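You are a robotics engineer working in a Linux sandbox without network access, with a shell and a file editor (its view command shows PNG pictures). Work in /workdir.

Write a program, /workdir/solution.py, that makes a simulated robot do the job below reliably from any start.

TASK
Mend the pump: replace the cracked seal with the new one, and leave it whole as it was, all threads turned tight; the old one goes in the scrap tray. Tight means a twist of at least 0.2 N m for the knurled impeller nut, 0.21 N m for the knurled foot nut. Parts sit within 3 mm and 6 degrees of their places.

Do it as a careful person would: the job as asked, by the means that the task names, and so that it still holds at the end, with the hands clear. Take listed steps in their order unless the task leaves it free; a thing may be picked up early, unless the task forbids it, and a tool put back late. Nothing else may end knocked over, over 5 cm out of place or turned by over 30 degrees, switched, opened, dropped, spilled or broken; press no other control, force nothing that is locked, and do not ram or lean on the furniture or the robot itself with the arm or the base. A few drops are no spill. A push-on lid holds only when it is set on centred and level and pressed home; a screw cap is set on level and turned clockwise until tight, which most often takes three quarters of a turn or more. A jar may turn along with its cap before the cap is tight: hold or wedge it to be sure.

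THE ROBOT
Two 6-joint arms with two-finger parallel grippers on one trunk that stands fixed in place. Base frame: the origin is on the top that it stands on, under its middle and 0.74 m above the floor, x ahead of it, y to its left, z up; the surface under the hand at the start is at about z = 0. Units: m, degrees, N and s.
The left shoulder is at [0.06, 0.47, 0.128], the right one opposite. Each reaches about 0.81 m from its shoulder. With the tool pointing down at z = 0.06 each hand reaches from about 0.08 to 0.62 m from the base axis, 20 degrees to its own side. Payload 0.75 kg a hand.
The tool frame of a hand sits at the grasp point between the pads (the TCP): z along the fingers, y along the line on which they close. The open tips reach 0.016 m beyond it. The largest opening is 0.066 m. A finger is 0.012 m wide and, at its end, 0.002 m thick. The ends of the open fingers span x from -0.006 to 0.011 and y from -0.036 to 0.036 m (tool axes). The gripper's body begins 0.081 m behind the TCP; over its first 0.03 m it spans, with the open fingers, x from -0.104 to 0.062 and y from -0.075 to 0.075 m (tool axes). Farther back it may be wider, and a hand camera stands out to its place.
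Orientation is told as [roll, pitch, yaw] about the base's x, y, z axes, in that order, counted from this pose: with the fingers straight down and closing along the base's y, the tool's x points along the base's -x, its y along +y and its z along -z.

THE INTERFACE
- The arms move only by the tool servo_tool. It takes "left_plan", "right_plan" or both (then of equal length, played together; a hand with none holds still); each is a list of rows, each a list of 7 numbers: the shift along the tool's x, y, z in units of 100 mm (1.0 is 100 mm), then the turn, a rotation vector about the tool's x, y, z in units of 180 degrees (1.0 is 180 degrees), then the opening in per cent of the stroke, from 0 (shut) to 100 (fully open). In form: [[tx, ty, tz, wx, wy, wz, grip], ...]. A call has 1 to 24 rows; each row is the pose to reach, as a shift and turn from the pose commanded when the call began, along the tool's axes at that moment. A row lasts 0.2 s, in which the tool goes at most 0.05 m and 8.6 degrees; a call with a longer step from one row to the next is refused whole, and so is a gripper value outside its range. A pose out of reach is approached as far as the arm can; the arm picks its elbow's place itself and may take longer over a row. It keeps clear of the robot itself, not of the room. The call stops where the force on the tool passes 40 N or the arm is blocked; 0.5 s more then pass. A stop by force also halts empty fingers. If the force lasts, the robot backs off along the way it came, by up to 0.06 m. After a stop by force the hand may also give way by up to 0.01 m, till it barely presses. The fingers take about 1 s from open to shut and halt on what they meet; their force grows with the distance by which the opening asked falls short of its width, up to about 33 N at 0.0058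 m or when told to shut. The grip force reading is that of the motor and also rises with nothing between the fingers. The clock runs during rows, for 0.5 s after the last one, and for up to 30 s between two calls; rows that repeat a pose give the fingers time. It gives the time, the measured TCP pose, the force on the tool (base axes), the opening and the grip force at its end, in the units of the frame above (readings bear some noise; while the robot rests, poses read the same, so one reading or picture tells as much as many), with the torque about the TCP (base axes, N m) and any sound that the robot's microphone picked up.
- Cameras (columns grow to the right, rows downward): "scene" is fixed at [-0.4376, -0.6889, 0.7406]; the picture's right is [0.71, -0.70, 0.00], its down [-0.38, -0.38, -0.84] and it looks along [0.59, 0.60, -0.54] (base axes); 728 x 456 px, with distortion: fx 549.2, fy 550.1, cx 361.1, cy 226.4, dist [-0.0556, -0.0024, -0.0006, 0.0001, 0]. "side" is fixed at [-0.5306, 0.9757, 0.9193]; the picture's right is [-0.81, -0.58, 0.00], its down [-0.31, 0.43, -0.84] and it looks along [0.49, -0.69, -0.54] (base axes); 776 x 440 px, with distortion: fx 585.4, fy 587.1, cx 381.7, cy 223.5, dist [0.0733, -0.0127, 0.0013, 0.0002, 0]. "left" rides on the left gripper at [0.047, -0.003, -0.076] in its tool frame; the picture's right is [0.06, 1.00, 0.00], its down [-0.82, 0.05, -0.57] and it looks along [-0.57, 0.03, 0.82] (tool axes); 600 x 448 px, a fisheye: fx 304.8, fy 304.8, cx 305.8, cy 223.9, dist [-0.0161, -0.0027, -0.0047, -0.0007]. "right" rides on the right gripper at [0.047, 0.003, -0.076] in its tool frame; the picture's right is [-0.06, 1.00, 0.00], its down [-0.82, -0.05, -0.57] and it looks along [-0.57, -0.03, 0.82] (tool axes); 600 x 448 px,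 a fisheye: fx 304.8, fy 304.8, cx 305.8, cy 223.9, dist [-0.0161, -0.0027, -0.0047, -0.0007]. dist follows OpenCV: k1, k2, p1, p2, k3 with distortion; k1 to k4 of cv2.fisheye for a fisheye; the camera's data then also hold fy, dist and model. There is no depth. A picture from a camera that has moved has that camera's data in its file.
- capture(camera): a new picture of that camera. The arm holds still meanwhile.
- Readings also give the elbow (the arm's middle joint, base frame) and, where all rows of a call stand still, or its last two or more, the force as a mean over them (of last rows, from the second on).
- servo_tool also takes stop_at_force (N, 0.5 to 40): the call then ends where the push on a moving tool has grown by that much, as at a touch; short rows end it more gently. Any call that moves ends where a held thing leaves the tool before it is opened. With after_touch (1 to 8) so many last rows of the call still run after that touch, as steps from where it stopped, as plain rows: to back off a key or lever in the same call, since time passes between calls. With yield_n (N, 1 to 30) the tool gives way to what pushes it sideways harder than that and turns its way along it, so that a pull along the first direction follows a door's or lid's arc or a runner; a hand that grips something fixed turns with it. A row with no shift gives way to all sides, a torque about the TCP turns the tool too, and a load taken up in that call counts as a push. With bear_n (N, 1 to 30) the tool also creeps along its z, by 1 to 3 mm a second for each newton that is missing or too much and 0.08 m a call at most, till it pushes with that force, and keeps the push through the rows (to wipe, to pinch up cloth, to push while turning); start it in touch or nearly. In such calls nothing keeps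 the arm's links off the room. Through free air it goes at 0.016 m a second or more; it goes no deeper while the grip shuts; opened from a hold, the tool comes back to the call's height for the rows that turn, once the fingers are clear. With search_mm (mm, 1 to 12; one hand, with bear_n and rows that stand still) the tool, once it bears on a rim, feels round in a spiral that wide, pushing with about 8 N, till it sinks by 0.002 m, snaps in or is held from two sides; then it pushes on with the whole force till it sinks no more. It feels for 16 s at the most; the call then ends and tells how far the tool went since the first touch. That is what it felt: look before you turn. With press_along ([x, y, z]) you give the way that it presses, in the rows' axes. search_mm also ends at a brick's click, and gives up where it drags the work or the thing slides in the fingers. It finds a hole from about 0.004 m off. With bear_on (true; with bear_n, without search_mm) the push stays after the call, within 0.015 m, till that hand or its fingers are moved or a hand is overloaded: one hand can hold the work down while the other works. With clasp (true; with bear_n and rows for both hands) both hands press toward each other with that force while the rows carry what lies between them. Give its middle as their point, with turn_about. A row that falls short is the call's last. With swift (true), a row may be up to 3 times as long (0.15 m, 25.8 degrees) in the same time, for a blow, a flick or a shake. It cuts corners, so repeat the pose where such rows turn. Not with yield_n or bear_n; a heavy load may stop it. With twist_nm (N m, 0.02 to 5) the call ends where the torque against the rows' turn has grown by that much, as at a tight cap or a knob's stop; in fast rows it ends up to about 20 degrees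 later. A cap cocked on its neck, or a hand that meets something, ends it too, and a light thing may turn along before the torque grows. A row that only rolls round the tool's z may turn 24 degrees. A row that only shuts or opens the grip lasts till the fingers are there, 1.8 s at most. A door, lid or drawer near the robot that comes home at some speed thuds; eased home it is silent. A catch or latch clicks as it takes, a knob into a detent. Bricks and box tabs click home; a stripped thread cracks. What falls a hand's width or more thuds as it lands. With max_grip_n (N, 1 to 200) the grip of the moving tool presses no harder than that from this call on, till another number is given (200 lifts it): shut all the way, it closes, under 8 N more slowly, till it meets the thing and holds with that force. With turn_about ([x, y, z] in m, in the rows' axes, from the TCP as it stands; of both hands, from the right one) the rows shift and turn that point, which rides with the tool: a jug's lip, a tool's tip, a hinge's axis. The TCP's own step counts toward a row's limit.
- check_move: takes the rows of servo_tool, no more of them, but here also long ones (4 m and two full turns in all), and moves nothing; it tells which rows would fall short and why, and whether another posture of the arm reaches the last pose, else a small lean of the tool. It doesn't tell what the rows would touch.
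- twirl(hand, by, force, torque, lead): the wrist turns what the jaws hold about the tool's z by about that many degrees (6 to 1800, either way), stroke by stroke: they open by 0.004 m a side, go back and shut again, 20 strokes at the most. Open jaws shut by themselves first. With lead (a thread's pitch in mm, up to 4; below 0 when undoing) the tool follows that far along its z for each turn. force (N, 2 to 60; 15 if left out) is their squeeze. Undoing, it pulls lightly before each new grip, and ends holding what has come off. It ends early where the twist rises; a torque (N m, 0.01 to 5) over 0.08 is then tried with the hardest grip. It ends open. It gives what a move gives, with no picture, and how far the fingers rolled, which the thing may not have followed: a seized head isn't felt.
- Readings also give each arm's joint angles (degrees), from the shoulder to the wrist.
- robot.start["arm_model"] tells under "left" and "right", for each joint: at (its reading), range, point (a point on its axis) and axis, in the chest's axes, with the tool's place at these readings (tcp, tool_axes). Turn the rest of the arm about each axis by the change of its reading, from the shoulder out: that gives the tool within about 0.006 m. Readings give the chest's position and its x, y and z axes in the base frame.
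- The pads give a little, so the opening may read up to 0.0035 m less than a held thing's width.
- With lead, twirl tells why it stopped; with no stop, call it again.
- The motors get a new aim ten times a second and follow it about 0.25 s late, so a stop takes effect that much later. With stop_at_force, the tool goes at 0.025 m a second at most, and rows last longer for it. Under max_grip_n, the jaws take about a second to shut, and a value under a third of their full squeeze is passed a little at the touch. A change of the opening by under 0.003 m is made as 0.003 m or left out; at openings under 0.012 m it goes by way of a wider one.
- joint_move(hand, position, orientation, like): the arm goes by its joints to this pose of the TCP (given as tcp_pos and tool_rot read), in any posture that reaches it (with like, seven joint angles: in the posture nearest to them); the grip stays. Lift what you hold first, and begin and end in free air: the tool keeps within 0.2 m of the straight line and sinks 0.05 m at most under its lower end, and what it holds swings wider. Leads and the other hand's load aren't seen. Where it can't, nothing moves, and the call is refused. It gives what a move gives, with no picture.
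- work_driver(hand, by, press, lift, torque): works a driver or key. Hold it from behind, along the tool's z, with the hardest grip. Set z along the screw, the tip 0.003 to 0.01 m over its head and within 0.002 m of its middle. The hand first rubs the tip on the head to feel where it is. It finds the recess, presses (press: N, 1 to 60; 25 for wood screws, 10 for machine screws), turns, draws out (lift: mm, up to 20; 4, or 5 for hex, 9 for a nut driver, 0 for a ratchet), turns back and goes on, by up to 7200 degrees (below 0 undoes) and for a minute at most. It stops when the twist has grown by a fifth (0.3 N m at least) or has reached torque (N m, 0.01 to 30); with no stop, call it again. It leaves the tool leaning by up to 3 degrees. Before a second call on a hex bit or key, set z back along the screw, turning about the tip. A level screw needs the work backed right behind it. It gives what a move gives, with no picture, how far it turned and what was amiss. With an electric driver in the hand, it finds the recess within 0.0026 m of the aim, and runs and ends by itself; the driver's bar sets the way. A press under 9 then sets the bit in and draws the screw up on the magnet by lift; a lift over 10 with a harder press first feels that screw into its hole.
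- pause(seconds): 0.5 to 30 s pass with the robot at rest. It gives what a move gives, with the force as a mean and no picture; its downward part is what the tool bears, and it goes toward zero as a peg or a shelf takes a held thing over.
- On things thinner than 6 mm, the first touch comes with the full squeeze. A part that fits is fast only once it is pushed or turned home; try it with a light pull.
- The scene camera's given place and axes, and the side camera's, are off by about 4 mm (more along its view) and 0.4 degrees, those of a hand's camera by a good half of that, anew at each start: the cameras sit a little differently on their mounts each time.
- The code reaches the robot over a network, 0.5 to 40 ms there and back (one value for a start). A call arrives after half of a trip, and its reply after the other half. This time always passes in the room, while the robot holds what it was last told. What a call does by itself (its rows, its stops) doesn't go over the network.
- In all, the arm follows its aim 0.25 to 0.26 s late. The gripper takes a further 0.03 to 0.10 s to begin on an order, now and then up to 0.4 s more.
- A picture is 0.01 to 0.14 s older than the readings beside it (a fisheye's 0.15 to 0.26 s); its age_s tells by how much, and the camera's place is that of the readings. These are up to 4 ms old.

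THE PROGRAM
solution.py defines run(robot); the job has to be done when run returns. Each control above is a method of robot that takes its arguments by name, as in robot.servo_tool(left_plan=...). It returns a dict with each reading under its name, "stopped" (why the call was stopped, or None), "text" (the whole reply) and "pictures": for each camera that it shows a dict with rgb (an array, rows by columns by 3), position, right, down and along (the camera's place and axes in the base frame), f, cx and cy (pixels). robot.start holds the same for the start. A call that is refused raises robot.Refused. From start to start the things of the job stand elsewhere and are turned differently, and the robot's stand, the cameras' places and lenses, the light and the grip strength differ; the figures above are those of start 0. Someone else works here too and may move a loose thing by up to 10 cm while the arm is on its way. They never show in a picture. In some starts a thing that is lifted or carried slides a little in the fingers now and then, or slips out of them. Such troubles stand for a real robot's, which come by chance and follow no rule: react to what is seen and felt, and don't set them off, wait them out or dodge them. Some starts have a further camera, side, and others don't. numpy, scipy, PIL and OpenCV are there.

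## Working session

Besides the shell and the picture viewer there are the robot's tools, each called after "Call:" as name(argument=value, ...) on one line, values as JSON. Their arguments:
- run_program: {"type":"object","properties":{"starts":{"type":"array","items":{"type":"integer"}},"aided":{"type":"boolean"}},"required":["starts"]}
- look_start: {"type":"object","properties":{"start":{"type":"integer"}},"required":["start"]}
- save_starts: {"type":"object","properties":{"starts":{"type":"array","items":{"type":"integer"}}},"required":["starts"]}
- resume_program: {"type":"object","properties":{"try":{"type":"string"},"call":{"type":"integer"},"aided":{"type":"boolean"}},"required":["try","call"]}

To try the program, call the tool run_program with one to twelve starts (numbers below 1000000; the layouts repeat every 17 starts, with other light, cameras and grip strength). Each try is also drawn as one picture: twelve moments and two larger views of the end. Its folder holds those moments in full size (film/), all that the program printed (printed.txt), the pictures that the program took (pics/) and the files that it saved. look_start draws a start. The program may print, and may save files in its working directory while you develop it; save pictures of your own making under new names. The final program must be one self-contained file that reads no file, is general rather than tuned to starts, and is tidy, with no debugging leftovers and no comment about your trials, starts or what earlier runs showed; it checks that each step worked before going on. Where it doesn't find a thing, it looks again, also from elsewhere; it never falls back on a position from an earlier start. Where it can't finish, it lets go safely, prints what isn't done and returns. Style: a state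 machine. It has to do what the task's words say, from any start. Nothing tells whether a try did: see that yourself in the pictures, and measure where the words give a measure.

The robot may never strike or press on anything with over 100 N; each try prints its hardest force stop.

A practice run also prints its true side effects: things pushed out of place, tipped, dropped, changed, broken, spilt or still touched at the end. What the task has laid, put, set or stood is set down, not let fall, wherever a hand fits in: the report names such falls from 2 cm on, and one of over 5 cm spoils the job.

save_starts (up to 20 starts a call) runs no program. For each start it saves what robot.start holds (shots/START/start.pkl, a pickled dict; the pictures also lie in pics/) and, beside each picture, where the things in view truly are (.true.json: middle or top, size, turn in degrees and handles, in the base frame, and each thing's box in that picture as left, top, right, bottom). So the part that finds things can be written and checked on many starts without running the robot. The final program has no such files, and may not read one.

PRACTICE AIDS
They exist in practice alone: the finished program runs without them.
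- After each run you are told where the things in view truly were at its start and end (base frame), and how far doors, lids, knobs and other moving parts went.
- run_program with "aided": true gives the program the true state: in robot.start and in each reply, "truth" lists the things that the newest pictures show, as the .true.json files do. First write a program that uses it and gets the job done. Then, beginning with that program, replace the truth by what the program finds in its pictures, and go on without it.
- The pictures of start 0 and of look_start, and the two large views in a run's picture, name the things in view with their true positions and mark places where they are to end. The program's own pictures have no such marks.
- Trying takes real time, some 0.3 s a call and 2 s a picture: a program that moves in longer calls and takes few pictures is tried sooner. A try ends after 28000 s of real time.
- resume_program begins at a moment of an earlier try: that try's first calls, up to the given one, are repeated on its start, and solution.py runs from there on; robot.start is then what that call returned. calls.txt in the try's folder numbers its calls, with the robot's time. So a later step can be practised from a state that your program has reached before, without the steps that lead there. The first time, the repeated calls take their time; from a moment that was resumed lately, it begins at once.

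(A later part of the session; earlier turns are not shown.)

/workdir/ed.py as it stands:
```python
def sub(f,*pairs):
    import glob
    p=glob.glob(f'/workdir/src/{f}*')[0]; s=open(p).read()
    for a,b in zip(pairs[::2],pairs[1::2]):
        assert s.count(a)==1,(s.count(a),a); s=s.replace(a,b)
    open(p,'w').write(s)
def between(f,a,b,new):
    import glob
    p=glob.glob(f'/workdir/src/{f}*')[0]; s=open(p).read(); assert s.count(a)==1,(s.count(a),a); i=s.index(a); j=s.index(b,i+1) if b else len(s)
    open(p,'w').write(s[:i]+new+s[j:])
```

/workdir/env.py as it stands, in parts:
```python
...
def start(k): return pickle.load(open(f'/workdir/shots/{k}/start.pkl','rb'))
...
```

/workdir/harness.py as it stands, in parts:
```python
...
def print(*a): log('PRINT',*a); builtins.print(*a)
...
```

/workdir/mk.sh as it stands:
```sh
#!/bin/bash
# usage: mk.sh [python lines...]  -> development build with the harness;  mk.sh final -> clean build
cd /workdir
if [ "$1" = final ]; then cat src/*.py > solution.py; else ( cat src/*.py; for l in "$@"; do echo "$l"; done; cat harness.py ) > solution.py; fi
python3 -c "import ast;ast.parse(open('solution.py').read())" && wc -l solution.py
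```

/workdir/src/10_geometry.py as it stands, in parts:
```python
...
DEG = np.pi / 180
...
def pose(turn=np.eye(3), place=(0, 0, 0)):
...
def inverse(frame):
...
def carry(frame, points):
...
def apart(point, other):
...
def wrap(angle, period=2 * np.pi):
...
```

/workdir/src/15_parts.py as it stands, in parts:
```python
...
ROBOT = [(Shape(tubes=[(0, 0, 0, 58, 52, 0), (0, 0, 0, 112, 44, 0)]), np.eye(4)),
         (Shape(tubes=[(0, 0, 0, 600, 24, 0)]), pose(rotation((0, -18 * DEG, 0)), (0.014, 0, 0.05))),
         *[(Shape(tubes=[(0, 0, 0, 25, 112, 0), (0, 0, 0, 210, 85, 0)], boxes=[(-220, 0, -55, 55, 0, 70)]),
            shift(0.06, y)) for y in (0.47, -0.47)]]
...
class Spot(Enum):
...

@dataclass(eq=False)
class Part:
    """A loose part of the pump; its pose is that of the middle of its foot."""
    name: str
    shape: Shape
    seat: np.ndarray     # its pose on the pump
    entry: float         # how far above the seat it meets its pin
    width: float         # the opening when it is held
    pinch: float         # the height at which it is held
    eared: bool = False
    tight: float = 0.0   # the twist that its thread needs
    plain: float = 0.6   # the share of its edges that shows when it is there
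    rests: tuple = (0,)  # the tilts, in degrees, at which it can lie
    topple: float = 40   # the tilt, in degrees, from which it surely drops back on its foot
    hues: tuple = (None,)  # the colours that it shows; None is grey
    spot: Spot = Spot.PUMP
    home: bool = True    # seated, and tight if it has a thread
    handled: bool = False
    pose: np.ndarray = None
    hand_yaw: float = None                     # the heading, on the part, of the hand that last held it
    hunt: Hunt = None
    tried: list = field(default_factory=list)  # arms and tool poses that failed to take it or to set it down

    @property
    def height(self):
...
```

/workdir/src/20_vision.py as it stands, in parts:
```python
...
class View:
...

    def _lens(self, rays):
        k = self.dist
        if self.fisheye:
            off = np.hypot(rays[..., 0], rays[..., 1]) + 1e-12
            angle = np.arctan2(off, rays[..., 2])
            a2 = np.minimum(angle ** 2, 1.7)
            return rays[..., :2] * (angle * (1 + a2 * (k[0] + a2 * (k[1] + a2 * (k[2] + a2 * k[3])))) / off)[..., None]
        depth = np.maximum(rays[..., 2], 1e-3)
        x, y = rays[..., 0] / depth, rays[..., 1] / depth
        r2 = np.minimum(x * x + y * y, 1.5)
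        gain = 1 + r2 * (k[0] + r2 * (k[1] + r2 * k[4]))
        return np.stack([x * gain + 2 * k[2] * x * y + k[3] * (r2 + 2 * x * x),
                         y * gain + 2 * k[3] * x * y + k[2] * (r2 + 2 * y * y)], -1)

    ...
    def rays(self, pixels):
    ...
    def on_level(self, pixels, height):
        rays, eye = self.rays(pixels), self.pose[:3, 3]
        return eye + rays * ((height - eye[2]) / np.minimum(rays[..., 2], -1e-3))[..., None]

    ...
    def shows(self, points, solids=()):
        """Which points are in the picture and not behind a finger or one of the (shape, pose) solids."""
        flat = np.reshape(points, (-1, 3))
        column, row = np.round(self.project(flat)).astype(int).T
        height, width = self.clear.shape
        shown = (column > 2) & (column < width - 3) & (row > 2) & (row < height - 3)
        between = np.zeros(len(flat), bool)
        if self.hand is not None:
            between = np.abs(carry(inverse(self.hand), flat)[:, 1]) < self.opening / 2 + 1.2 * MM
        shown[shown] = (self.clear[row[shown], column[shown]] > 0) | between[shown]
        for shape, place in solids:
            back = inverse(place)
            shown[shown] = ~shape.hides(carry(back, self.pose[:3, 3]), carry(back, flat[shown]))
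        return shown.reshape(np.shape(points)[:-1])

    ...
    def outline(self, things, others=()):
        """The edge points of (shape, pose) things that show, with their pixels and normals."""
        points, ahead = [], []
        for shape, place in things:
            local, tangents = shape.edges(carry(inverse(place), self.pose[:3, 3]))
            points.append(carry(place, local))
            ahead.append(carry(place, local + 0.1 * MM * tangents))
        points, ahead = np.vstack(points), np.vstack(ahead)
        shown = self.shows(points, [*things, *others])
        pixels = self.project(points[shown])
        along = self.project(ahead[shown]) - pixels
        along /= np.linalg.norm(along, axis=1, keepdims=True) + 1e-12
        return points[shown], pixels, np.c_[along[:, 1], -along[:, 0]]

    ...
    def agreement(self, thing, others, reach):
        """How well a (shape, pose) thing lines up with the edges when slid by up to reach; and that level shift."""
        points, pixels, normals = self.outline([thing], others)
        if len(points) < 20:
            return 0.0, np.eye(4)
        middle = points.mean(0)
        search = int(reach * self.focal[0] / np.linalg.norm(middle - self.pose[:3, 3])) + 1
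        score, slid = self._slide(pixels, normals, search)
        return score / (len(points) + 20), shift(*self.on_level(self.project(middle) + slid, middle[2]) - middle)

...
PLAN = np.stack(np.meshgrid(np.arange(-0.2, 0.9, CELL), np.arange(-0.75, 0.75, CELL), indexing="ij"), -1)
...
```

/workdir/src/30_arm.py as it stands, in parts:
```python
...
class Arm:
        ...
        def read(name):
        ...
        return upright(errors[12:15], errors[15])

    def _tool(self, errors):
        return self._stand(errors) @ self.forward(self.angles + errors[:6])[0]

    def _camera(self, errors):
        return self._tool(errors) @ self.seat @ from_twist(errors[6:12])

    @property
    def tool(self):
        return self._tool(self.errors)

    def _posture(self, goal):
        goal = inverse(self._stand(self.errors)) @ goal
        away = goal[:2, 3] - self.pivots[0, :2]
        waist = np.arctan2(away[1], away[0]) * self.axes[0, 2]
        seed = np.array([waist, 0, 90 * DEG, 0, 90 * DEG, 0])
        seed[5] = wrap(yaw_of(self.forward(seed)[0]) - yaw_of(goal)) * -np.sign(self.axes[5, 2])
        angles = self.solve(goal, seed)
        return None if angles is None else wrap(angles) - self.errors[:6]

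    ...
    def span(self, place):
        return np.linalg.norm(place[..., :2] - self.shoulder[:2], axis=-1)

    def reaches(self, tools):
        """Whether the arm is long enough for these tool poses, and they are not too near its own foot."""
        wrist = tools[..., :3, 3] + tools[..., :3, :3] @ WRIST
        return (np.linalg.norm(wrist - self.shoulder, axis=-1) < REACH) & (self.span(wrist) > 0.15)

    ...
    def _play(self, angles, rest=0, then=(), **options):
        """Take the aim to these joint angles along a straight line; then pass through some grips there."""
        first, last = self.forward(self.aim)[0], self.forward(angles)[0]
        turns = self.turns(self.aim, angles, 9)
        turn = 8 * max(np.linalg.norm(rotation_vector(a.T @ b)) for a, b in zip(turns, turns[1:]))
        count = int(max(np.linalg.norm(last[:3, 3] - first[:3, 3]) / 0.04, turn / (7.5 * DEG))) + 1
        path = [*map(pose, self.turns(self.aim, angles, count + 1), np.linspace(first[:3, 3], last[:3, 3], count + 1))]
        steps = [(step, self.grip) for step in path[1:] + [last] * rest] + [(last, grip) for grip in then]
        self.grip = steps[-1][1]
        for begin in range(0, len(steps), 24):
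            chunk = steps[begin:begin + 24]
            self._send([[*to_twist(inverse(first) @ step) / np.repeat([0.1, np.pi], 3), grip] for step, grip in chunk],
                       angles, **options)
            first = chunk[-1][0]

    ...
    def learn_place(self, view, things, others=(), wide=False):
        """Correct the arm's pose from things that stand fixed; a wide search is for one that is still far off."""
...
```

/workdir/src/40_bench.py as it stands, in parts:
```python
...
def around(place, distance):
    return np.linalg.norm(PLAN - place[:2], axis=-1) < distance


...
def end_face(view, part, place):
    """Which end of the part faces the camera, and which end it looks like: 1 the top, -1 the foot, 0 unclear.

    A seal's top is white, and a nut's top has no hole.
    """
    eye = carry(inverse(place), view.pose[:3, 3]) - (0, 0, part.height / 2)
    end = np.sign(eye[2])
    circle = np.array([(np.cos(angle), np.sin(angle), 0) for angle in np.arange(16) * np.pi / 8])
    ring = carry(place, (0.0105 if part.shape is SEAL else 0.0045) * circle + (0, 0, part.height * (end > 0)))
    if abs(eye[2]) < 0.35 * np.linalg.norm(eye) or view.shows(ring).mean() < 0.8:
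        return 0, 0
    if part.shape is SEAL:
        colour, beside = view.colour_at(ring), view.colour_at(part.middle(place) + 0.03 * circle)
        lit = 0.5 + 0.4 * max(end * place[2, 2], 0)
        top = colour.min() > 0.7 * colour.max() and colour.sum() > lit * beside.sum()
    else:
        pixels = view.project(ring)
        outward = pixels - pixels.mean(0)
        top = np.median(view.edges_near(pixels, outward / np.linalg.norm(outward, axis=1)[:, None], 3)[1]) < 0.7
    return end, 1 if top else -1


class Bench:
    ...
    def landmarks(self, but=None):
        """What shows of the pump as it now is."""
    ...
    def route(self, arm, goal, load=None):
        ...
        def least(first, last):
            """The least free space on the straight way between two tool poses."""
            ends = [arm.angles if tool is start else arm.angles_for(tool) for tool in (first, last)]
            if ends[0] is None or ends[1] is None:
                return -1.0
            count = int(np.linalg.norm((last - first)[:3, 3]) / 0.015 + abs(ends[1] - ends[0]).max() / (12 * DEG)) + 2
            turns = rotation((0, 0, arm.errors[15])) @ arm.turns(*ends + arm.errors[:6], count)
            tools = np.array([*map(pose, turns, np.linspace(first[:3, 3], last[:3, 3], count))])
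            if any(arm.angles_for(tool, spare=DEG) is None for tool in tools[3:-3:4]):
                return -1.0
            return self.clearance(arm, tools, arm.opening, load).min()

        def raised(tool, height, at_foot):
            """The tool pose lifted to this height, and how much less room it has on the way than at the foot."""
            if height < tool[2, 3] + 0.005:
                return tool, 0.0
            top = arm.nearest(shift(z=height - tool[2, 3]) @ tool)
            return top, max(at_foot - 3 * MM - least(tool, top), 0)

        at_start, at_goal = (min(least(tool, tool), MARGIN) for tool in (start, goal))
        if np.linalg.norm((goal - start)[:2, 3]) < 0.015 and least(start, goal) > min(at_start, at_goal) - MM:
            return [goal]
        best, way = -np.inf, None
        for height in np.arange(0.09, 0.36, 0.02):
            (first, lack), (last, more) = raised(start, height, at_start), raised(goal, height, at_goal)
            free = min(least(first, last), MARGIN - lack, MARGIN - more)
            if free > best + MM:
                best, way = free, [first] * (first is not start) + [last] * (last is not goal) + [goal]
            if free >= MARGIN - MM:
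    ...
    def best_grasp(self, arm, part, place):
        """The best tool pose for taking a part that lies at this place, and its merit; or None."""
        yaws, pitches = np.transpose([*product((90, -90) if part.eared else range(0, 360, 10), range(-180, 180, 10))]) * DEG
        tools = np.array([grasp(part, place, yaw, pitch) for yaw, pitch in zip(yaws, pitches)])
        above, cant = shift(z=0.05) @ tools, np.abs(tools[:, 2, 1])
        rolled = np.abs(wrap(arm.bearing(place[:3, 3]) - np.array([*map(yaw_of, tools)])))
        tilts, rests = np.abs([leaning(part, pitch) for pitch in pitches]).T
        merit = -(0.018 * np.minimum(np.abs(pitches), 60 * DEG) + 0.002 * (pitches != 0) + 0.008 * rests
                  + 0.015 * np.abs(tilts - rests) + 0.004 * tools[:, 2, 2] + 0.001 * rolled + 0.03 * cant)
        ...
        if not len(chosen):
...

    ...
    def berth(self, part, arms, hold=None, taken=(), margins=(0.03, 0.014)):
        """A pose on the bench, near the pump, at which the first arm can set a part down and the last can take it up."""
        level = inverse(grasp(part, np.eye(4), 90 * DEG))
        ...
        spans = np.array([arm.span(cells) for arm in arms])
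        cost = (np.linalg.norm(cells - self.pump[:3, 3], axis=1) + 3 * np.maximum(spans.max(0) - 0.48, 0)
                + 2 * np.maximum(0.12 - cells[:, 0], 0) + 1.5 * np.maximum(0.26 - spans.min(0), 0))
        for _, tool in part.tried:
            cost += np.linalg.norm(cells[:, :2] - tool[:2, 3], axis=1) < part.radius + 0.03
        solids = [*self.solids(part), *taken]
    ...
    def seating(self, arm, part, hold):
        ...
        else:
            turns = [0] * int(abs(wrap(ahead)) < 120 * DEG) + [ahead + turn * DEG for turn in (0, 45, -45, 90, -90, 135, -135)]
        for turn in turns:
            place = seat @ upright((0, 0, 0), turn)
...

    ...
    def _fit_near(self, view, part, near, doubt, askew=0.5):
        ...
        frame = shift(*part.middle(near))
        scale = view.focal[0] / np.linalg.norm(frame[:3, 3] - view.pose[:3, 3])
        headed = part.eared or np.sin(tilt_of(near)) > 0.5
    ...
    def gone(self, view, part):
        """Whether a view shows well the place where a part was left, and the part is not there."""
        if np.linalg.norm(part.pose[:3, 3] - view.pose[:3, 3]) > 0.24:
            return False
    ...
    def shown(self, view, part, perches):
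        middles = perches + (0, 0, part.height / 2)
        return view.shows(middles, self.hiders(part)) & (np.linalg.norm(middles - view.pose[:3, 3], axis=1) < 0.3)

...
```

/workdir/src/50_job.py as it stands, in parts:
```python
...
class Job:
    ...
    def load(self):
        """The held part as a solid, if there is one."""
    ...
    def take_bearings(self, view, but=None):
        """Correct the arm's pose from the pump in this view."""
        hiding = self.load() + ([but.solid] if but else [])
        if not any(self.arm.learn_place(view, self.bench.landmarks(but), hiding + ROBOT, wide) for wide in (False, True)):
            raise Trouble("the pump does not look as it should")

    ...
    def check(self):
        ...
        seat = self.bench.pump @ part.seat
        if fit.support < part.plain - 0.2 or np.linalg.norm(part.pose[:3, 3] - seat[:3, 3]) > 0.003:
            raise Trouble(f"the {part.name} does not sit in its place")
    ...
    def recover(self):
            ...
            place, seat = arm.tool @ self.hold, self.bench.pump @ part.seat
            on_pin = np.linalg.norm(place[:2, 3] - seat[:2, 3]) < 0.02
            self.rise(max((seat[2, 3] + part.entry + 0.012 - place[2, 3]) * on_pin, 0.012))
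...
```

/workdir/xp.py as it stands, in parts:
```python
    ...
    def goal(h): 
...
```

```bash
cd /workdir && cat > e1.py <<'EOF'
from ed import *
import re,glob
sub('40','''        yaws, pitches = np.transpose([*product((90, -90) if part.eared else range(0, 360, 10), range(-180, 180, 10))]) * DEG
''','''        headings = (90, -90) if part.eared else range(0, 360, 10)
        yaws, pitches = np.transpose([*product(headings, range(-180, 180, 10))]) * DEG
''','"""A pose on the bench, near the pump, at which the first arm can set a part down and the last can take it up."""','"""A pose on the bench, near the pump, where the first arm can set a part down and the last can take it up."""',
'''            turns = [0] * int(abs(wrap(ahead)) < 120 * DEG) + [ahead + turn * DEG for turn in (0, 45, -45, 90, -90, 135, -135)]
''','''            turns = [0] if abs(wrap(ahead)) < 120 * DEG else []
            turns += [ahead + turn * DEG for turn in (0, 45, -45, 90, -90, 135, -135)]
''',
'return np.linalg.norm(PLAN - place[:2], axis=-1) < distance','return apart(PLAN, place[:2]) < distance',
'count = int(np.linalg.norm((last - first)[:3, 3]) / 0.015','count = int(apart(last[:3, 3], first[:3, 3]) / 0.015',
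'np.linalg.norm((goal - start)[:2, 3]) < 0.015','apart(goal[:2, 3], start[:2, 3]) < 0.015',
'np.linalg.norm(cells - self.pump[:3, 3], axis=1)','apart(cells, self.pump[:3, 3])',
'np.linalg.norm(cells[:, :2] - tool[:2, 3], axis=1)','apart(cells[:, :2], tool[:2, 3])',
'np.linalg.norm(frame[:3, 3] - view.pose[:3, 3])','apart(frame[:3, 3], view.eye)',
'np.linalg.norm(part.pose[:3, 3] - view.pose[:3, 3])','apart(part.pose[:3, 3], view.eye)',
'np.linalg.norm(middles - view.pose[:3, 3], axis=1)','apart(middles, view.eye)')
sub('50','''        hiding = self.load() + ([but.solid] if but else [])
        if not any(self.arm.learn_place(view, self.bench.landmarks(but), hiding + ROBOT, wide) for wide in (False, True)):
''','''        hiding = ROBOT + self.load() + ([but.solid] if but else [])
        if not any(self.arm.learn_place(view, self.bench.landmarks(but), hiding, wide) for wide in (False, True)):
''','np.linalg.norm(part.pose[:3, 3] - seat[:3, 3])','apart(part.pose[:3, 3], seat[:3, 3])','np.linalg.norm(place[:2, 3] - seat[:2, 3])','apart(place[:2, 3], seat[:2, 3])')
sub('30','np.linalg.norm(place[..., :2] - self.shoulder[:2], axis=-1)','apart(place[..., :2], self.shoulder[:2])','np.linalg.norm(wrist - self.shoulder, axis=-1)','apart(wrist, self.shoulder)','np.linalg.norm(last[:3, 3] - first[:3, 3])','apart(last[:3, 3], first[:3, 3])')
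sub('20','np.linalg.norm(middle - self.pose[:3, 3])','apart(middle, self.eye)','''    def _lens(self''','''    @property
    def eye(self):
        return self.pose[:3, 3]

    def _lens(self''','''        rays, eye = self.rays(pixels), self.pose[:3, 3]
        return eye + rays * ((height - eye[2]) / np.minimum(rays[..., 2], -1e-3))[..., None]''','''        rays = self.rays(pixels)
        return self.eye + rays * ((height - self.eye[2]) / np.minimum(rays[..., 2], -1e-3))[..., None]''','carry(back, self.pose[:3, 3])','carry(back, self.eye)','carry(inverse(place), self.pose[:3, 3])','carry(inverse(place), self.eye)')
p=glob.glob('src/40*')[0]; s=open(p).read().replace('view.pose[:3, 3]','view.eye'); open(p,'w').write(s)
between('15','@dataclass(eq=False)','    @property\n    def height','''@dataclass(eq=False)
class Part:
    """A loose part of the pump; its pose is that of the middle of its foot."""
    name: str
    shape: Shape
    seat: np.ndarray        # its pose on the pump
    entry: float            # how far above the seat it meets its pin
    width: float            # the opening when it is held
    pinch: float            # the height at which it is held
    eared: bool = False     # whether it goes over both studs
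    tight: float = 0.0      # the twist that its thread needs
    plain: float = 0.6      # the share of its edges that shows when it is there
    rests: tuple = (0,)     # the tilts, in degrees, at which it can lie
    topple: float = 40      # the tilt, in degrees, from which it surely drops back on its foot
    hues: tuple = (None,)   # the colours that it shows; None is grey
    spot: Spot = Spot.PUMP
    pose: np.ndarray = None
    home: bool = True       # seated, and tight if it has a thread
    handled: bool = False   # till then it stands on its foot
    hand_yaw: float = None  # the heading, on the part, of the hand that last held it
    hunt: Hunt = None       # the search for it, since it was lost
    tried: list = field(default_factory=list)  # arms and tool poses that failed to take it or to set it down

''')
EOF
python3 e1.py; cat > lint.py <<'EOF'
import ast,re,glob,collections
s=''.join(open(f).read() for f in sorted(glob.glob('src/*.py'))); t=ast.parse(s)
words=collections.Counter(re.findall(r'[A-Za-z_]\w*',s))
for n in ast.walk(t):
    names=[]
    if isinstance(n,(ast.FunctionDef,ast.ClassDef)): names=[n.name]
    if isinstance(n,(ast.Import,ast.ImportFrom)): names=[a.asname or a.name for a in n.names]
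    if isinstance(n,ast.Name) and isinstance(n.ctx,ast.Store): names=[n.id]
    if isinstance(n,ast.Attribute) and isinstance(n.ctx,ast.Store): names=[n.attr]
    for x in names:
        if words[x]<2 and x.upper() not in words: print('once',x)
for f in ast.walk(t):
    if isinstance(f,ast.FunctionDef):
        st={n.id for n in ast.walk(f) if isinstance(n,ast.Name) and isinstance(n.ctx,ast.Store)}|{a.arg for a in f.args.args}
        ld={n.id for n in ast.walk(f) if isinstance(n,ast.Name) and isinstance(n.ctx,ast.Load)}
        for x in st-ld-{'_','self'}: print('unused',f.name,x)
import builtins
glob_names={n.id for x in t.body for n in ast.walk(x) if isinstance(n,ast.Name) and isinstance(n.ctx,ast.Store) and not isinstance(x,(ast.FunctionDef,ast.ClassDef))}|{x.name for x in t.body if isinstance(x,(ast.FunctionDef,ast.ClassDef))}|{a.asname or a.name for x in t.body if isinstance(x,(ast.Import,ast.ImportFrom)) for a in x.names}|set(dir(builtins))
for x in t.body:
    for f in ([x] if isinstance(x,ast.FunctionDef) else [y for y in x.body if isinstance(y,ast.FunctionDef)] if isinstance(x,ast.ClassDef) else []):
        loc={n.id for n in ast.walk(f) if isinstance(n,ast.Name) and isinstance(n.ctx,ast.Store)}|{n.arg for n in ast.walk(f) if isinstance(n,ast.arg)}|{n.name for n in ast.walk(f) if isinstance(n,(ast.FunctionDef,ast.ExceptHandler))}
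        for n in ast.walk(f):
            if isinstance(n,ast.Name) and n.id not in loc|glob_names: print('UNDEFINED',f.name,n.id)
for i,l in enumerate(s.split('\n')):
    if len(l)>120: print('long',i+1,len(l),l.strip()[:50])
EOF
python3 lint.py; ./mk.sh
```

```text
2081 solution.py
```

Call:
run_program(starts=[103,104,105,106,107,108,109,110,111,112,113,114])

```text
start 103: the program ran to its end; ended at 1313 s after 999 calls; force stops 0; side effects: none; picture: runs/038_start103/film.png
truly, at the start (base frame, m): new seal middle [0.1, -0.162, 0.007], turned 75.0 degrees; suction plate middle [0.145, 0.0, 0.134], turned -90.0 degrees; strainer basket middle [0.145, 0.0, 0.15], turned -90.0 degrees; stud spacer middle [0.145, 0.066, 0.137], turned -90.0 degrees; stud spacer middle [0.145, -0.066, 0.137], turned -90.0 degrees; knurled foot nut middle [0.145, 0.066, 0.161], turned -90.0 degrees; knurled foot nut middle [0.145, -0.066, 0.161], turned -90.0 degrees; scrap tray top [0.22, -0.26, 0.008], turned -90.0 degrees; scrap tray middle [0.22, -0.26, 0.022], turned -90.0 degrees; drainage pump leaflet middle [0.51, 0.341, 0.133], turned -89.0 degrees
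truly, at the end (base frame, m): new seal middle [0.145, 0.0, 0.103], turned 75.0 degrees; suction plate middle [0.145, -0.001, 0.134], turned -90.0 degrees; strainer basket middle [0.145, -0.001, 0.15], turned -90.0 degrees; stud spacer middle [0.144, 0.067, 0.137], turned -93.0 degrees; stud spacer middle [0.144, -0.066, 0.137], turned -88.0 degrees; knurled foot nut middle [0.145, 0.066, 0.161], turned -48.0 degrees; knurled foot nut middle [0.145, -0.066, 0.161], turned -41.0 degrees; cracked seal middle [0.221, -0.26, 0.015], turned -117.0 degrees; scrap tray top [0.22, -0.26, 0.008], turned -90.0 degrees; drainage pump leaflet middle [0.51, 0.341, 0.133], turned -89.0 degrees; scrap tray middle [0.22, -0.26, 0.022], turned -90.0 degrees
impeller nut: tightened to 0.36 N m
foot nut: tightened to 0.36 N m
foot nut: tightened to 0.45 N m
UNDONE 0 troubles 0 t 1313 real 1341

start 104: the program ran to its end; ended at 1284 s after 981 calls; force stops 0; side effects: none; picture: runs/038_start104/film.png
truly, at the start (base frame, m): new seal middle [0.115, -0.084, 0.007], turned 142.0 degrees; suction plate middle [0.145, 0.05, 0.134], turned -90.0 degrees; strainer basket middle [0.145, 0.05, 0.15], turned -90.0 degrees; stud spacer middle [0.145, 0.116, 0.137], turned -90.0 degrees; stud spacer middle [0.145, -0.016, 0.137], turned -90.0 degrees; knurled foot nut middle [0.145, 0.116, 0.161], turned -90.0 degrees; knurled foot nut middle [0.145, -0.016, 0.161], turned -90.0 degrees; scrap tray top [0.22, -0.21, 0.008], turned -90.0 degrees; scrap tray middle [0.22, -0.21, 0.022], turned -90.0 degrees; drainage pump leaflet middle [0.587, 0.232, 0.133], turned -92.0 degrees
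truly, at the end (base frame, m): new seal middle [0.145, 0.049, 0.103], turned 141.0 degrees; suction plate middle [0.146, 0.05, 0.134], turned -90.0 degrees; strainer basket middle [0.145, 0.049, 0.15], turned -90.0 degrees; stud spacer middle [0.145, 0.115, 0.137], turned -98.0 degrees; knurled foot nut middle [0.145, 0.116, 0.161], turned -27.0 degrees; knurled foot nut middle [0.145, -0.016, 0.161], turned -37.0 degrees; cracked seal middle [0.221, -0.209, 0.015], turned 18.0 degrees; scrap tray top [0.22, -0.21, 0.008], turned -90.0 degrees; scrap tray middle [0.22, -0.21, 0.022], turned -90.0 degrees; drainage pump leaflet middle [0.587, 0.232, 0.133], turned -92.0 degrees
impeller nut: tightened to 0.36 N m
foot nut: tightened to 0.33 N m
foot nut: tightened to 0.34 N m
UNDONE 0 troubles 0 t 1284 real 1307

start 105: the program ran to its end; ended at 1590 s after 1100 calls; force stops 0; side effects: none; picture: runs/038_start105/film.png
truly, at the start (base frame, m): new seal middle [0.042, -0.161, 0.007], turned -124.0 degrees; suction plate middle [0.145, 0.0, 0.134], turned -90.0 degrees; strainer basket middle [0.145, 0.0, 0.15], turned -90.0 degrees; stud spacer middle [0.145, 0.066, 0.137], turned -90.0 degrees; stud spacer middle [0.145, -0.066, 0.137], turned -90.0 degrees; knurled foot nut middle [0.145, 0.066, 0.161], turned -90.0 degrees; knurled foot nut middle [0.145, -0.066, 0.161], turned -90.0 degrees; scrap tray top [0.176, -0.213, 0.008], turned -80.0 degrees; scrap tray middle [0.176, -0.213, 0.022], turned -80.0 degrees; drainage pump leaflet middle [0.517, 0.208, 0.133], turned -90.0 degrees
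truly, at the end (base frame, m): new seal middle [0.145, 0.0, 0.103], turned -126.0 degrees; suction plate middle [0.145, -0.001, 0.134], turned -90.0 degrees; strainer basket middle [0.144, -0.001, 0.15], turned -90.0 degrees; stud spacer middle [0.145, 0.065, 0.137], turned -92.0 degrees; stud spacer middle [0.145, -0.065, 0.137], turned -88.0 degrees; knurled foot nut middle [0.145, 0.066, 0.161], turned -152.0 degrees; knurled foot nut middle [0.145, -0.066, 0.161], turned -62.0 degrees; cracked seal middle [0.18, -0.211, 0.015], turned -105.0 degrees; scrap tray top [0.176, -0.213, 0.008], turned -80.0 degrees; drainage pump leaflet middle [0.517, 0.208, 0.133], turned -90.0 degrees; scrap tray middle [0.176, -0.213, 0.022], turned -80.0 degrees
unscrew: the fingers do not close on the impeller nut
impeller nut: tightened to 0.34 N m
fit: the suction plate misses its pin
foot nut: tightened to 0.35 N m
foot nut: tightened to 0.36 N m
UNDONE 0 troubles 2 t 1590 real 1612

start 106: the program ran to its end; ended at 1451 s after 1106 calls; force stops 0; side effects: none; picture: runs/038_start106/film.png
truly, at the start (base frame, m): new seal middle [0.065, -0.202, 0.007], turned 114.0 degrees; suction plate middle [0.145, 0.05, 0.134], turned -90.0 degrees; strainer basket middle [0.145, 0.05, 0.15], turned -90.0 degrees; stud spacer middle [0.145, 0.116, 0.137], turned -90.0 degrees; stud spacer middle [0.145, -0.016, 0.137], turned -90.0 degrees; knurled foot nut middle [0.145, 0.116, 0.161], turned -90.0 degrees; knurled foot nut middle [0.145, -0.016, 0.161], turned -90.0 degrees; scrap tray top [0.22, -0.21, 0.008], turned -90.0 degrees; scrap tray middle [0.22, -0.21, 0.022], turned -90.0 degrees; drainage pump leaflet middle [0.417, 0.267, 0.133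], turned -101.0 degrees
truly, at the end (base frame, m): new seal middle [0.145, 0.05, 0.103], turned -57.0 degrees; suction plate middle [0.145, 0.05, 0.134], turned -90.0 degrees; strainer basket middle [0.146, 0.05, 0.15], turned -90.0 degrees; stud spacer middle [0.145, 0.116, 0.137], turned -93.0 degrees; stud spacer middle [0.145, -0.017, 0.137], turned -88.0 degrees; knurled foot nut middle [0.145, 0.116, 0.161], turned -131.0 degrees; knurled foot nut middle [0.145, -0.016, 0.161], turned -26.0 degrees; cracked seal middle [0.222, -0.212, 0.015], turned 37.0 degrees; scrap tray top [0.22, -0.21, 0.008], turned -90.0 degrees; drainage pump leaflet middle [0.417, 0.267, 0.133], turned -101.0 degrees; scrap tray middle [0.22, -0.21, 0.022], turned -90.0 degrees
impeller nut: tightened to 0.39 N m
fit: the spacer does not go down
foot nut: tightened to 0.45 N m
fit: the foot nut does not go down
foot nut: tightened to 0.33 N m
UNDONE 0 troubles 2 t 1451 real 1476

start 107: the program ran to its end; ended at 1253 s after 943 calls; force stops 0; side effects: none; picture: runs/038_start107/film.png
truly, at the start (base frame, m): new seal middle [0.124, 0.033, 0.007], turned 28.0 degrees; suction plate middle [0.145, 0.15, 0.134], turned -90.0 degrees; strainer basket middle [0.145, 0.15, 0.15], turned -90.0 degrees; stud spacer middle [0.145, 0.216, 0.137], turned -90.0 degrees; stud spacer middle [0.145, 0.084, 0.137], turned -90.0 degrees; knurled foot nut middle [0.145, 0.216, 0.161], turned -90.0 degrees; knurled foot nut middle [0.145, 0.084, 0.161], turned -90.0 degrees; scrap tray top [0.22, -0.11, 0.008], turned -90.0 degrees; drainage pump leaflet middle [0.547, 0.376, 0.133], turned -97.0 degrees
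truly, at the end (base frame, m): new seal middle [0.145, 0.149, 0.103], turned 28.0 degrees; suction plate middle [0.145, 0.15, 0.134], turned -90.0 degrees; strainer basket middle [0.145, 0.149, 0.15], turned -91.0 degrees; stud spacer middle [0.144, 0.216, 0.137], turned -91.0 degrees; stud spacer middle [0.144, 0.084, 0.137], turned -93.0 degrees; knurled foot nut middle [0.145, 0.216, 0.161], turned -43.0 degrees; knurled foot nut middle [0.145, 0.084, 0.161], turned -25.0 degrees; cracked seal middle [0.222, -0.07, 0.015], turned -125.0 degrees; scrap tray top [0.22, -0.11, 0.008], turned -90.0 degrees; drainage pump leaflet middle [0.547, 0.376, 0.133], turned -97.0 degrees
impeller nut: tightened to 0.32 N m
foot nut: tightened to 0.47 N m
foot nut: tightened to 0.33 N m
UNDONE 0 troubles 0 t 1253 real 1310

start 108: the program ran to its end; ended at 1469 s after 1085 calls; force stops 0; side effects: none; picture: runs/038_start108/film.png
truly, at the start (base frame, m): new seal middle [0.011, -0.202, 0.007], turned -144.0 degrees; suction plate middle [0.145, 0.1, 0.134], turned -90.0 degrees; strainer basket middle [0.145, 0.1, 0.15], turned -90.0 degrees; stud spacer middle [0.145, 0.166, 0.137], turned -90.0 degrees; stud spacer middle [0.145, 0.034, 0.137], turned -90.0 degrees; knurled foot nut middle [0.145, 0.166, 0.161], turned -90.0 degrees; knurled foot nut middle [0.145, 0.034, 0.161], turned -90.0 degrees; scrap tray top [0.179, -0.095, 0.008], turned 76.0 degrees; scrap tray middle [0.179, -0.095, 0.022], turned 76.0 degrees
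truly, at the end (base frame, m): new seal middle [0.145, 0.1, 0.103], turned 36.0 degrees; suction plate middle [0.146, 0.099, 0.134], turned -90.0 degrees; strainer basket middle [0.145, 0.1, 0.15], turned -90.0 degrees; stud spacer middle [0.145, 0.165, 0.137], turned -92.0 degrees; knurled foot nut middle [0.145, 0.166, 0.161], turned -23.0 degrees; knurled foot nut middle [0.145, 0.034, 0.161], turned 139.0 degrees; cracked seal middle [0.179, -0.095, 0.015], turned 27.0 degrees; scrap tray top [0.179, -0.095, 0.008], turned 76.0 degrees; drainage pump leaflet middle [0.6, 0.321, 0.133], turned -75.0 degrees
impeller nut: tightened to 0.34 N m
foot nut: tightened to 0.33 N m
foot nut: tightened to 0.35 N m
UNDONE 0 troubles 0 t 1469 real 1513

start 109: the program ran to its end; ended at 1378 s after 1019 calls; force stops 0; side effects: none; picture: runs/038_start109/film.png
truly, at the start (base frame, m): new seal middle [0.245, -0.016, 0.007], turned 109.0 degrees; suction plate middle [0.145, 0.1, 0.134], turned -90.0 degrees; strainer basket middle [0.145, 0.1, 0.15], turned -90.0 degrees; stud spacer middle [0.145, 0.166, 0.137], turned -90.0 degrees; stud spacer middle [0.145, 0.034, 0.137], turned -90.0 degrees; knurled foot nut middle [0.145, 0.166, 0.161], turned -90.0 degrees; knurled foot nut middle [0.145, 0.034, 0.161], turned -90.0 degrees; scrap tray top [0.22, -0.16, 0.008], turned -90.0 degrees; drainage pump leaflet middle [0.431, 0.428, 0.133], turned -87.0 degrees; scrap tray middle [0.22, -0.16, 0.022], turned -90.0 degrees
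truly, at the end (base frame, m): suction plate middle [0.144, 0.1, 0.134], turned -90.0 degrees; strainer basket middle [0.145, 0.099, 0.15], turned -90.0 degrees; stud spacer middle [0.145, 0.166, 0.137], turned -93.0 degrees; stud spacer middle [0.146, 0.034, 0.137], turned -90.0 degrees; knurled foot nut middle [0.145, 0.166, 0.161], turned -31.0 degrees; knurled foot nut middle [0.145, 0.034, 0.161], turned -32.0 degrees; cracked seal middle [0.221, -0.16, 0.015], turned 49.0 degrees; scrap tray top [0.22, -0.16, 0.008], turned -90.0 degrees; drainage pump leaflet middle [0.431, 0.428, 0.133], turned -87.0 degrees
impeller nut: tightened to 0.36 N m
foot nut: tightened to 0.36 N m
screw_down: the foot nut does not catch its thread
foot nut: tightened to 0.36 N m
UNDONE 0 troubles 1 t 1378 real 1403

start 110: the program ran to its end; ended at 1307 s after 984 calls; force stops 0; side effects: none; picture: runs/038_start110/film.png
truly, at the start (base frame, m): new seal middle [0.072, -0.084, 0.007], turned -12.0 degrees; suction plate middle [0.095, 0.1, 0.134], turned -90.0 degrees; strainer basket middle [0.095, 0.1, 0.15], turned -90.0 degrees; stud spacer middle [0.095, 0.166, 0.137], turned -90.0 degrees; stud spacer middle [0.095, 0.034, 0.137], turned -90.0 degrees; knurled foot nut middle [0.095, 0.166, 0.161], turned -90.0 degrees; knurled foot nut middle [0.095, 0.034, 0.161], turned -90.0 degrees; scrap tray top [0.17, -0.16, 0.008], turned -90.0 degrees; drainage pump leaflet middle [0.362, 0.467, 0.133], turned -109.0 degrees
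truly, at the end (base frame, m): new seal middle [0.095, 0.1, 0.103], turned -13.0 degrees; suction plate middle [0.094, 0.099, 0.134], turned -90.0 degrees; strainer basket middle [0.095, 0.101, 0.15], turned -90.0 degrees; stud spacer middle [0.095, 0.167, 0.137], turned -90.0 degrees; stud spacer middle [0.095, 0.035, 0.137], turned -89.0 degrees; knurled foot nut middle [0.095, 0.166, 0.161], turned -44.0 degrees; knurled foot nut middle [0.095, 0.034, 0.161], turned -45.0 degrees; cracked seal middle [0.172, -0.16, 0.015], turned 58.0 degrees; scrap tray top [0.17, -0.16, 0.008], turned -90.0 degrees; drainage pump leaflet middle [0.362, 0.467, 0.133], turned -109.0 degrees
impeller nut: tightened to 0.39 N m
foot nut: tightened to 0.41 N m
foot nut: tightened to 0.38 N m
UNDONE 0 troubles 0 t 1307 real 1330

start 111: the program ran to its end; ended at 1294 s after 993 calls; force stops 0; side effects: none; picture: runs/038_start111/film.png
truly, at the start (base frame, m): new seal middle [0.091, 0.1, 0.007], turned 52.0 degrees; suction plate middle [0.145, 0.0, 0.134], turned -90.0 degrees; strainer basket middle [0.145, 0.0, 0.15], turned -90.0 degrees; stud spacer middle [0.145, 0.066, 0.137], turned -90.0 degrees; stud spacer middle [0.145, -0.066, 0.137], turned -90.0 degrees; knurled foot nut middle [0.145, 0.066, 0.161], turned -90.0 degrees; knurled foot nut middle [0.145, -0.066, 0.161], turned -90.0 degrees; scrap tray top [0.22, -0.26, 0.008], turned -90.0 degrees; scrap tray middle [0.22, -0.26, 0.022], turned -90.0 degrees; drainage pump leaflet middle [0.479, 0.178, 0.133], turned -97.0 degrees
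truly, at the end (base frame, m): new seal middle [0.145, 0.0, 0.103], turned 47.0 degrees; suction plate middle [0.145, 0.0, 0.134], turned -90.0 degrees; strainer basket middle [0.145, -0.001, 0.15], turned -90.0 degrees; stud spacer middle [0.145, 0.066, 0.137], turned -91.0 degrees; stud spacer middle [0.144, -0.067, 0.137], turned -89.0 degrees; knurled foot nut middle [0.145, 0.066, 0.161], turned -45.0 degrees; knurled foot nut middle [0.145, -0.066, 0.161], turned -37.0 degrees; cracked seal middle [0.222, -0.26, 0.015], turned -115.0 degrees; scrap tray top [0.22, -0.26, 0.008], turned -90.0 degrees; scrap tray middle [0.22, -0.26, 0.022], turned -90.0 degrees; drainage pump leaflet middle [0.479, 0.178, 0.133], turned -97.0 degrees
impeller nut: tightened to 0.37 N m
fit: the spacer misses its pin
foot nut: tightened to 0.33 N m
foot nut: tightened to 0.36 N m
UNDONE 0 troubles 1 t 1294 real 1352

start 112: the program ran to its end; ended at 1629 s after 1201 calls; force stops 0; side effects: none; picture: runs/038_start112/film.png
truly, at the start (base frame, m): new seal middle [0.119, -0.04, 0.007], turned -97.0 degrees; suction plate middle [0.145, 0.1, 0.134], turned -90.0 degrees; strainer basket middle [0.145, 0.1, 0.15], turned -90.0 degrees; stud spacer middle [0.145, 0.166, 0.137], turned -90.0 degrees; stud spacer middle [0.145, 0.034, 0.137], turned -90.0 degrees; knurled foot nut middle [0.145, 0.166, 0.161], turned -90.0 degrees; knurled foot nut middle [0.145, 0.034, 0.161], turned -90.0 degrees; scrap tray top [0.22, -0.16, 0.008], turned -90.0 degrees; drainage pump leaflet middle [0.535, 0.293, 0.133], turned -111.0 degrees; scrap tray middle [0.22, -0.16, 0.022], turned -90.0 degrees
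truly, at the end (base frame, m): new seal middle [0.145, 0.099, 0.103], turned -137.0 degrees; suction plate middle [0.145, 0.1, 0.134], turned -90.0 degrees; strainer basket middle [0.145, 0.099, 0.15], turned -90.0 degrees; stud spacer middle [0.144, 0.166, 0.137], turned -95.0 degrees; stud spacer middle [0.144, 0.034, 0.137], turned -105.0 degrees; knurled foot nut middle [0.145, 0.166, 0.161], turned -27.0 degrees; knurled foot nut middle [0.145, 0.034, 0.161], turned -43.0 degrees; cracked seal middle [0.222, -0.16, 0.015], turned 50.0 degrees; scrap tray top [0.22, -0.16, 0.008], turned -90.0 degrees; drainage pump leaflet middle [0.535, 0.293, 0.133], turned -111.0 degrees
lift_off: stopped in row 3 (left hand): the held thing left the tool; the commanded pose is now the measured one
fit: stopped in row 5 (left hand): the held thing left the tool; the commanded pose is now the measured one
park: stopped in row 1 (right hand): the held thing left the tool; the commanded pose is now the measured one
fetch: the right arm does not reach [ 0.053 -0.062  0.042]
impeller nut: tightened to 0.33 N m
foot nut: tightened to 0.35 N m
foot nut: tightened to 0.35 N m
UNDONE 0 troubles 4 t 1629 real 1635

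start 113: the program ran to its end; ended at 1353 s after 1021 calls; force stops 0; side effects: none; picture: runs/038_start113/film.png
truly, at the start (base frame, m): new seal middle [0.082, -0.124, 0.007], turned -40.0 degrees; suction plate middle [0.145, 0.05, 0.134], turned -90.0 degrees; strainer basket middle [0.145, 0.05, 0.15], turned -90.0 degrees; stud spacer middle [0.145, 0.116, 0.137], turned -90.0 degrees; stud spacer middle [0.145, -0.016, 0.137], turned -90.0 degrees; knurled foot nut middle [0.145, 0.116, 0.161], turned -90.0 degrees; knurled foot nut middle [0.145, -0.016, 0.161], turned -90.0 degrees; scrap tray top [0.22, -0.21, 0.008], turned -90.0 degrees; scrap tray middle [0.22, -0.21, 0.022], turned -90.0 degrees; drainage pump leaflet middle [0.575, 0.233, 0.133], turned -106.0 degrees
truly, at the end (base frame, m): new seal middle [0.145, 0.05, 0.103], turned -39.0 degrees; suction plate middle [0.146, 0.05, 0.134], turned -90.0 degrees; strainer basket middle [0.144, 0.05, 0.15], turned -90.0 degrees; stud spacer middle [0.145, 0.117, 0.137], turned -102.0 degrees; stud spacer middle [0.145, -0.017, 0.137], turned -78.0 degrees; knurled foot nut middle [0.145, 0.116, 0.161], turned -45.0 degrees; knurled foot nut middle [0.145, -0.016, 0.161], turned -147.0 degrees; cracked seal middle [0.221, -0.211, 0.015], turned 17.0 degrees; scrap tray top [0.22, -0.21, 0.008], turned -90.0 degrees; scrap tray middle [0.22, -0.21, 0.022], turned -90.0 degrees; drainage pump leaflet middle [0.575, 0.233, 0.133], turned -106.0 degrees
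impeller nut: tightened to 0.41 N m
fetch: the spacer is not where it was
foot nut: tightened to 0.39 N m
foot nut: tightened to 0.35 N m
UNDONE 0 troubles 1 t 1353 real 1371

start 114: the program ran to its end; ended at 1414 s after 1022 calls; force stops 0; side effects: none; picture: runs/038_start114/film.png
truly, at the start (base frame, m): new seal middle [-0.005, -0.208, 0.007], turned -2.0 degrees; suction plate middle [0.145, 0.0, 0.134], turned -90.0 degrees; strainer basket middle [0.145, 0.0, 0.15], turned -90.0 degrees; stud spacer middle [0.145, 0.066, 0.137], turned -90.0 degrees; stud spacer middle [0.145, -0.066, 0.137], turned -90.0 degrees; knurled foot nut middle [0.145, 0.066, 0.161], turned -90.0 degrees; knurled foot nut middle [0.145, -0.066, 0.161], turned -90.0 degrees; scrap tray top [0.22, -0.26, 0.008], turned -90.0 degrees; scrap tray middle [0.22, -0.26, 0.022], turned -90.0 degrees
truly, at the end (base frame, m): new seal middle [0.145, -0.001, 0.103], turned -4.0 degrees; suction plate middle [0.145, 0.0, 0.134], turned -90.0 degrees; strainer basket middle [0.145, 0.0, 0.15], turned -90.0 degrees; stud spacer middle [0.145, 0.067, 0.137], turned -91.0 degrees; stud spacer middle [0.144, -0.067, 0.137], turned -87.0 degrees; knurled foot nut middle [0.145, 0.066, 0.161], turned -30.0 degrees; knurled foot nut middle [0.145, -0.066, 0.161], turned -39.0 degrees; cracked seal middle [0.221, -0.26, 0.015], turned -116.0 degrees; scrap tray top [0.22, -0.26, 0.008], turned -90.0 degrees; scrap tray middle [0.22, -0.26, 0.022], turned -90.0 degrees
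park: stopped in row 16 (left hand): the held thing left the tool; the commanded pose is now the measured one
impeller nut: tightened to 0.33 N m
foot nut: tightened to 0.34 N m
foot nut: tightened to 0.33 N m
UNDONE 0 troubles 1 t 1414 real 1470
```

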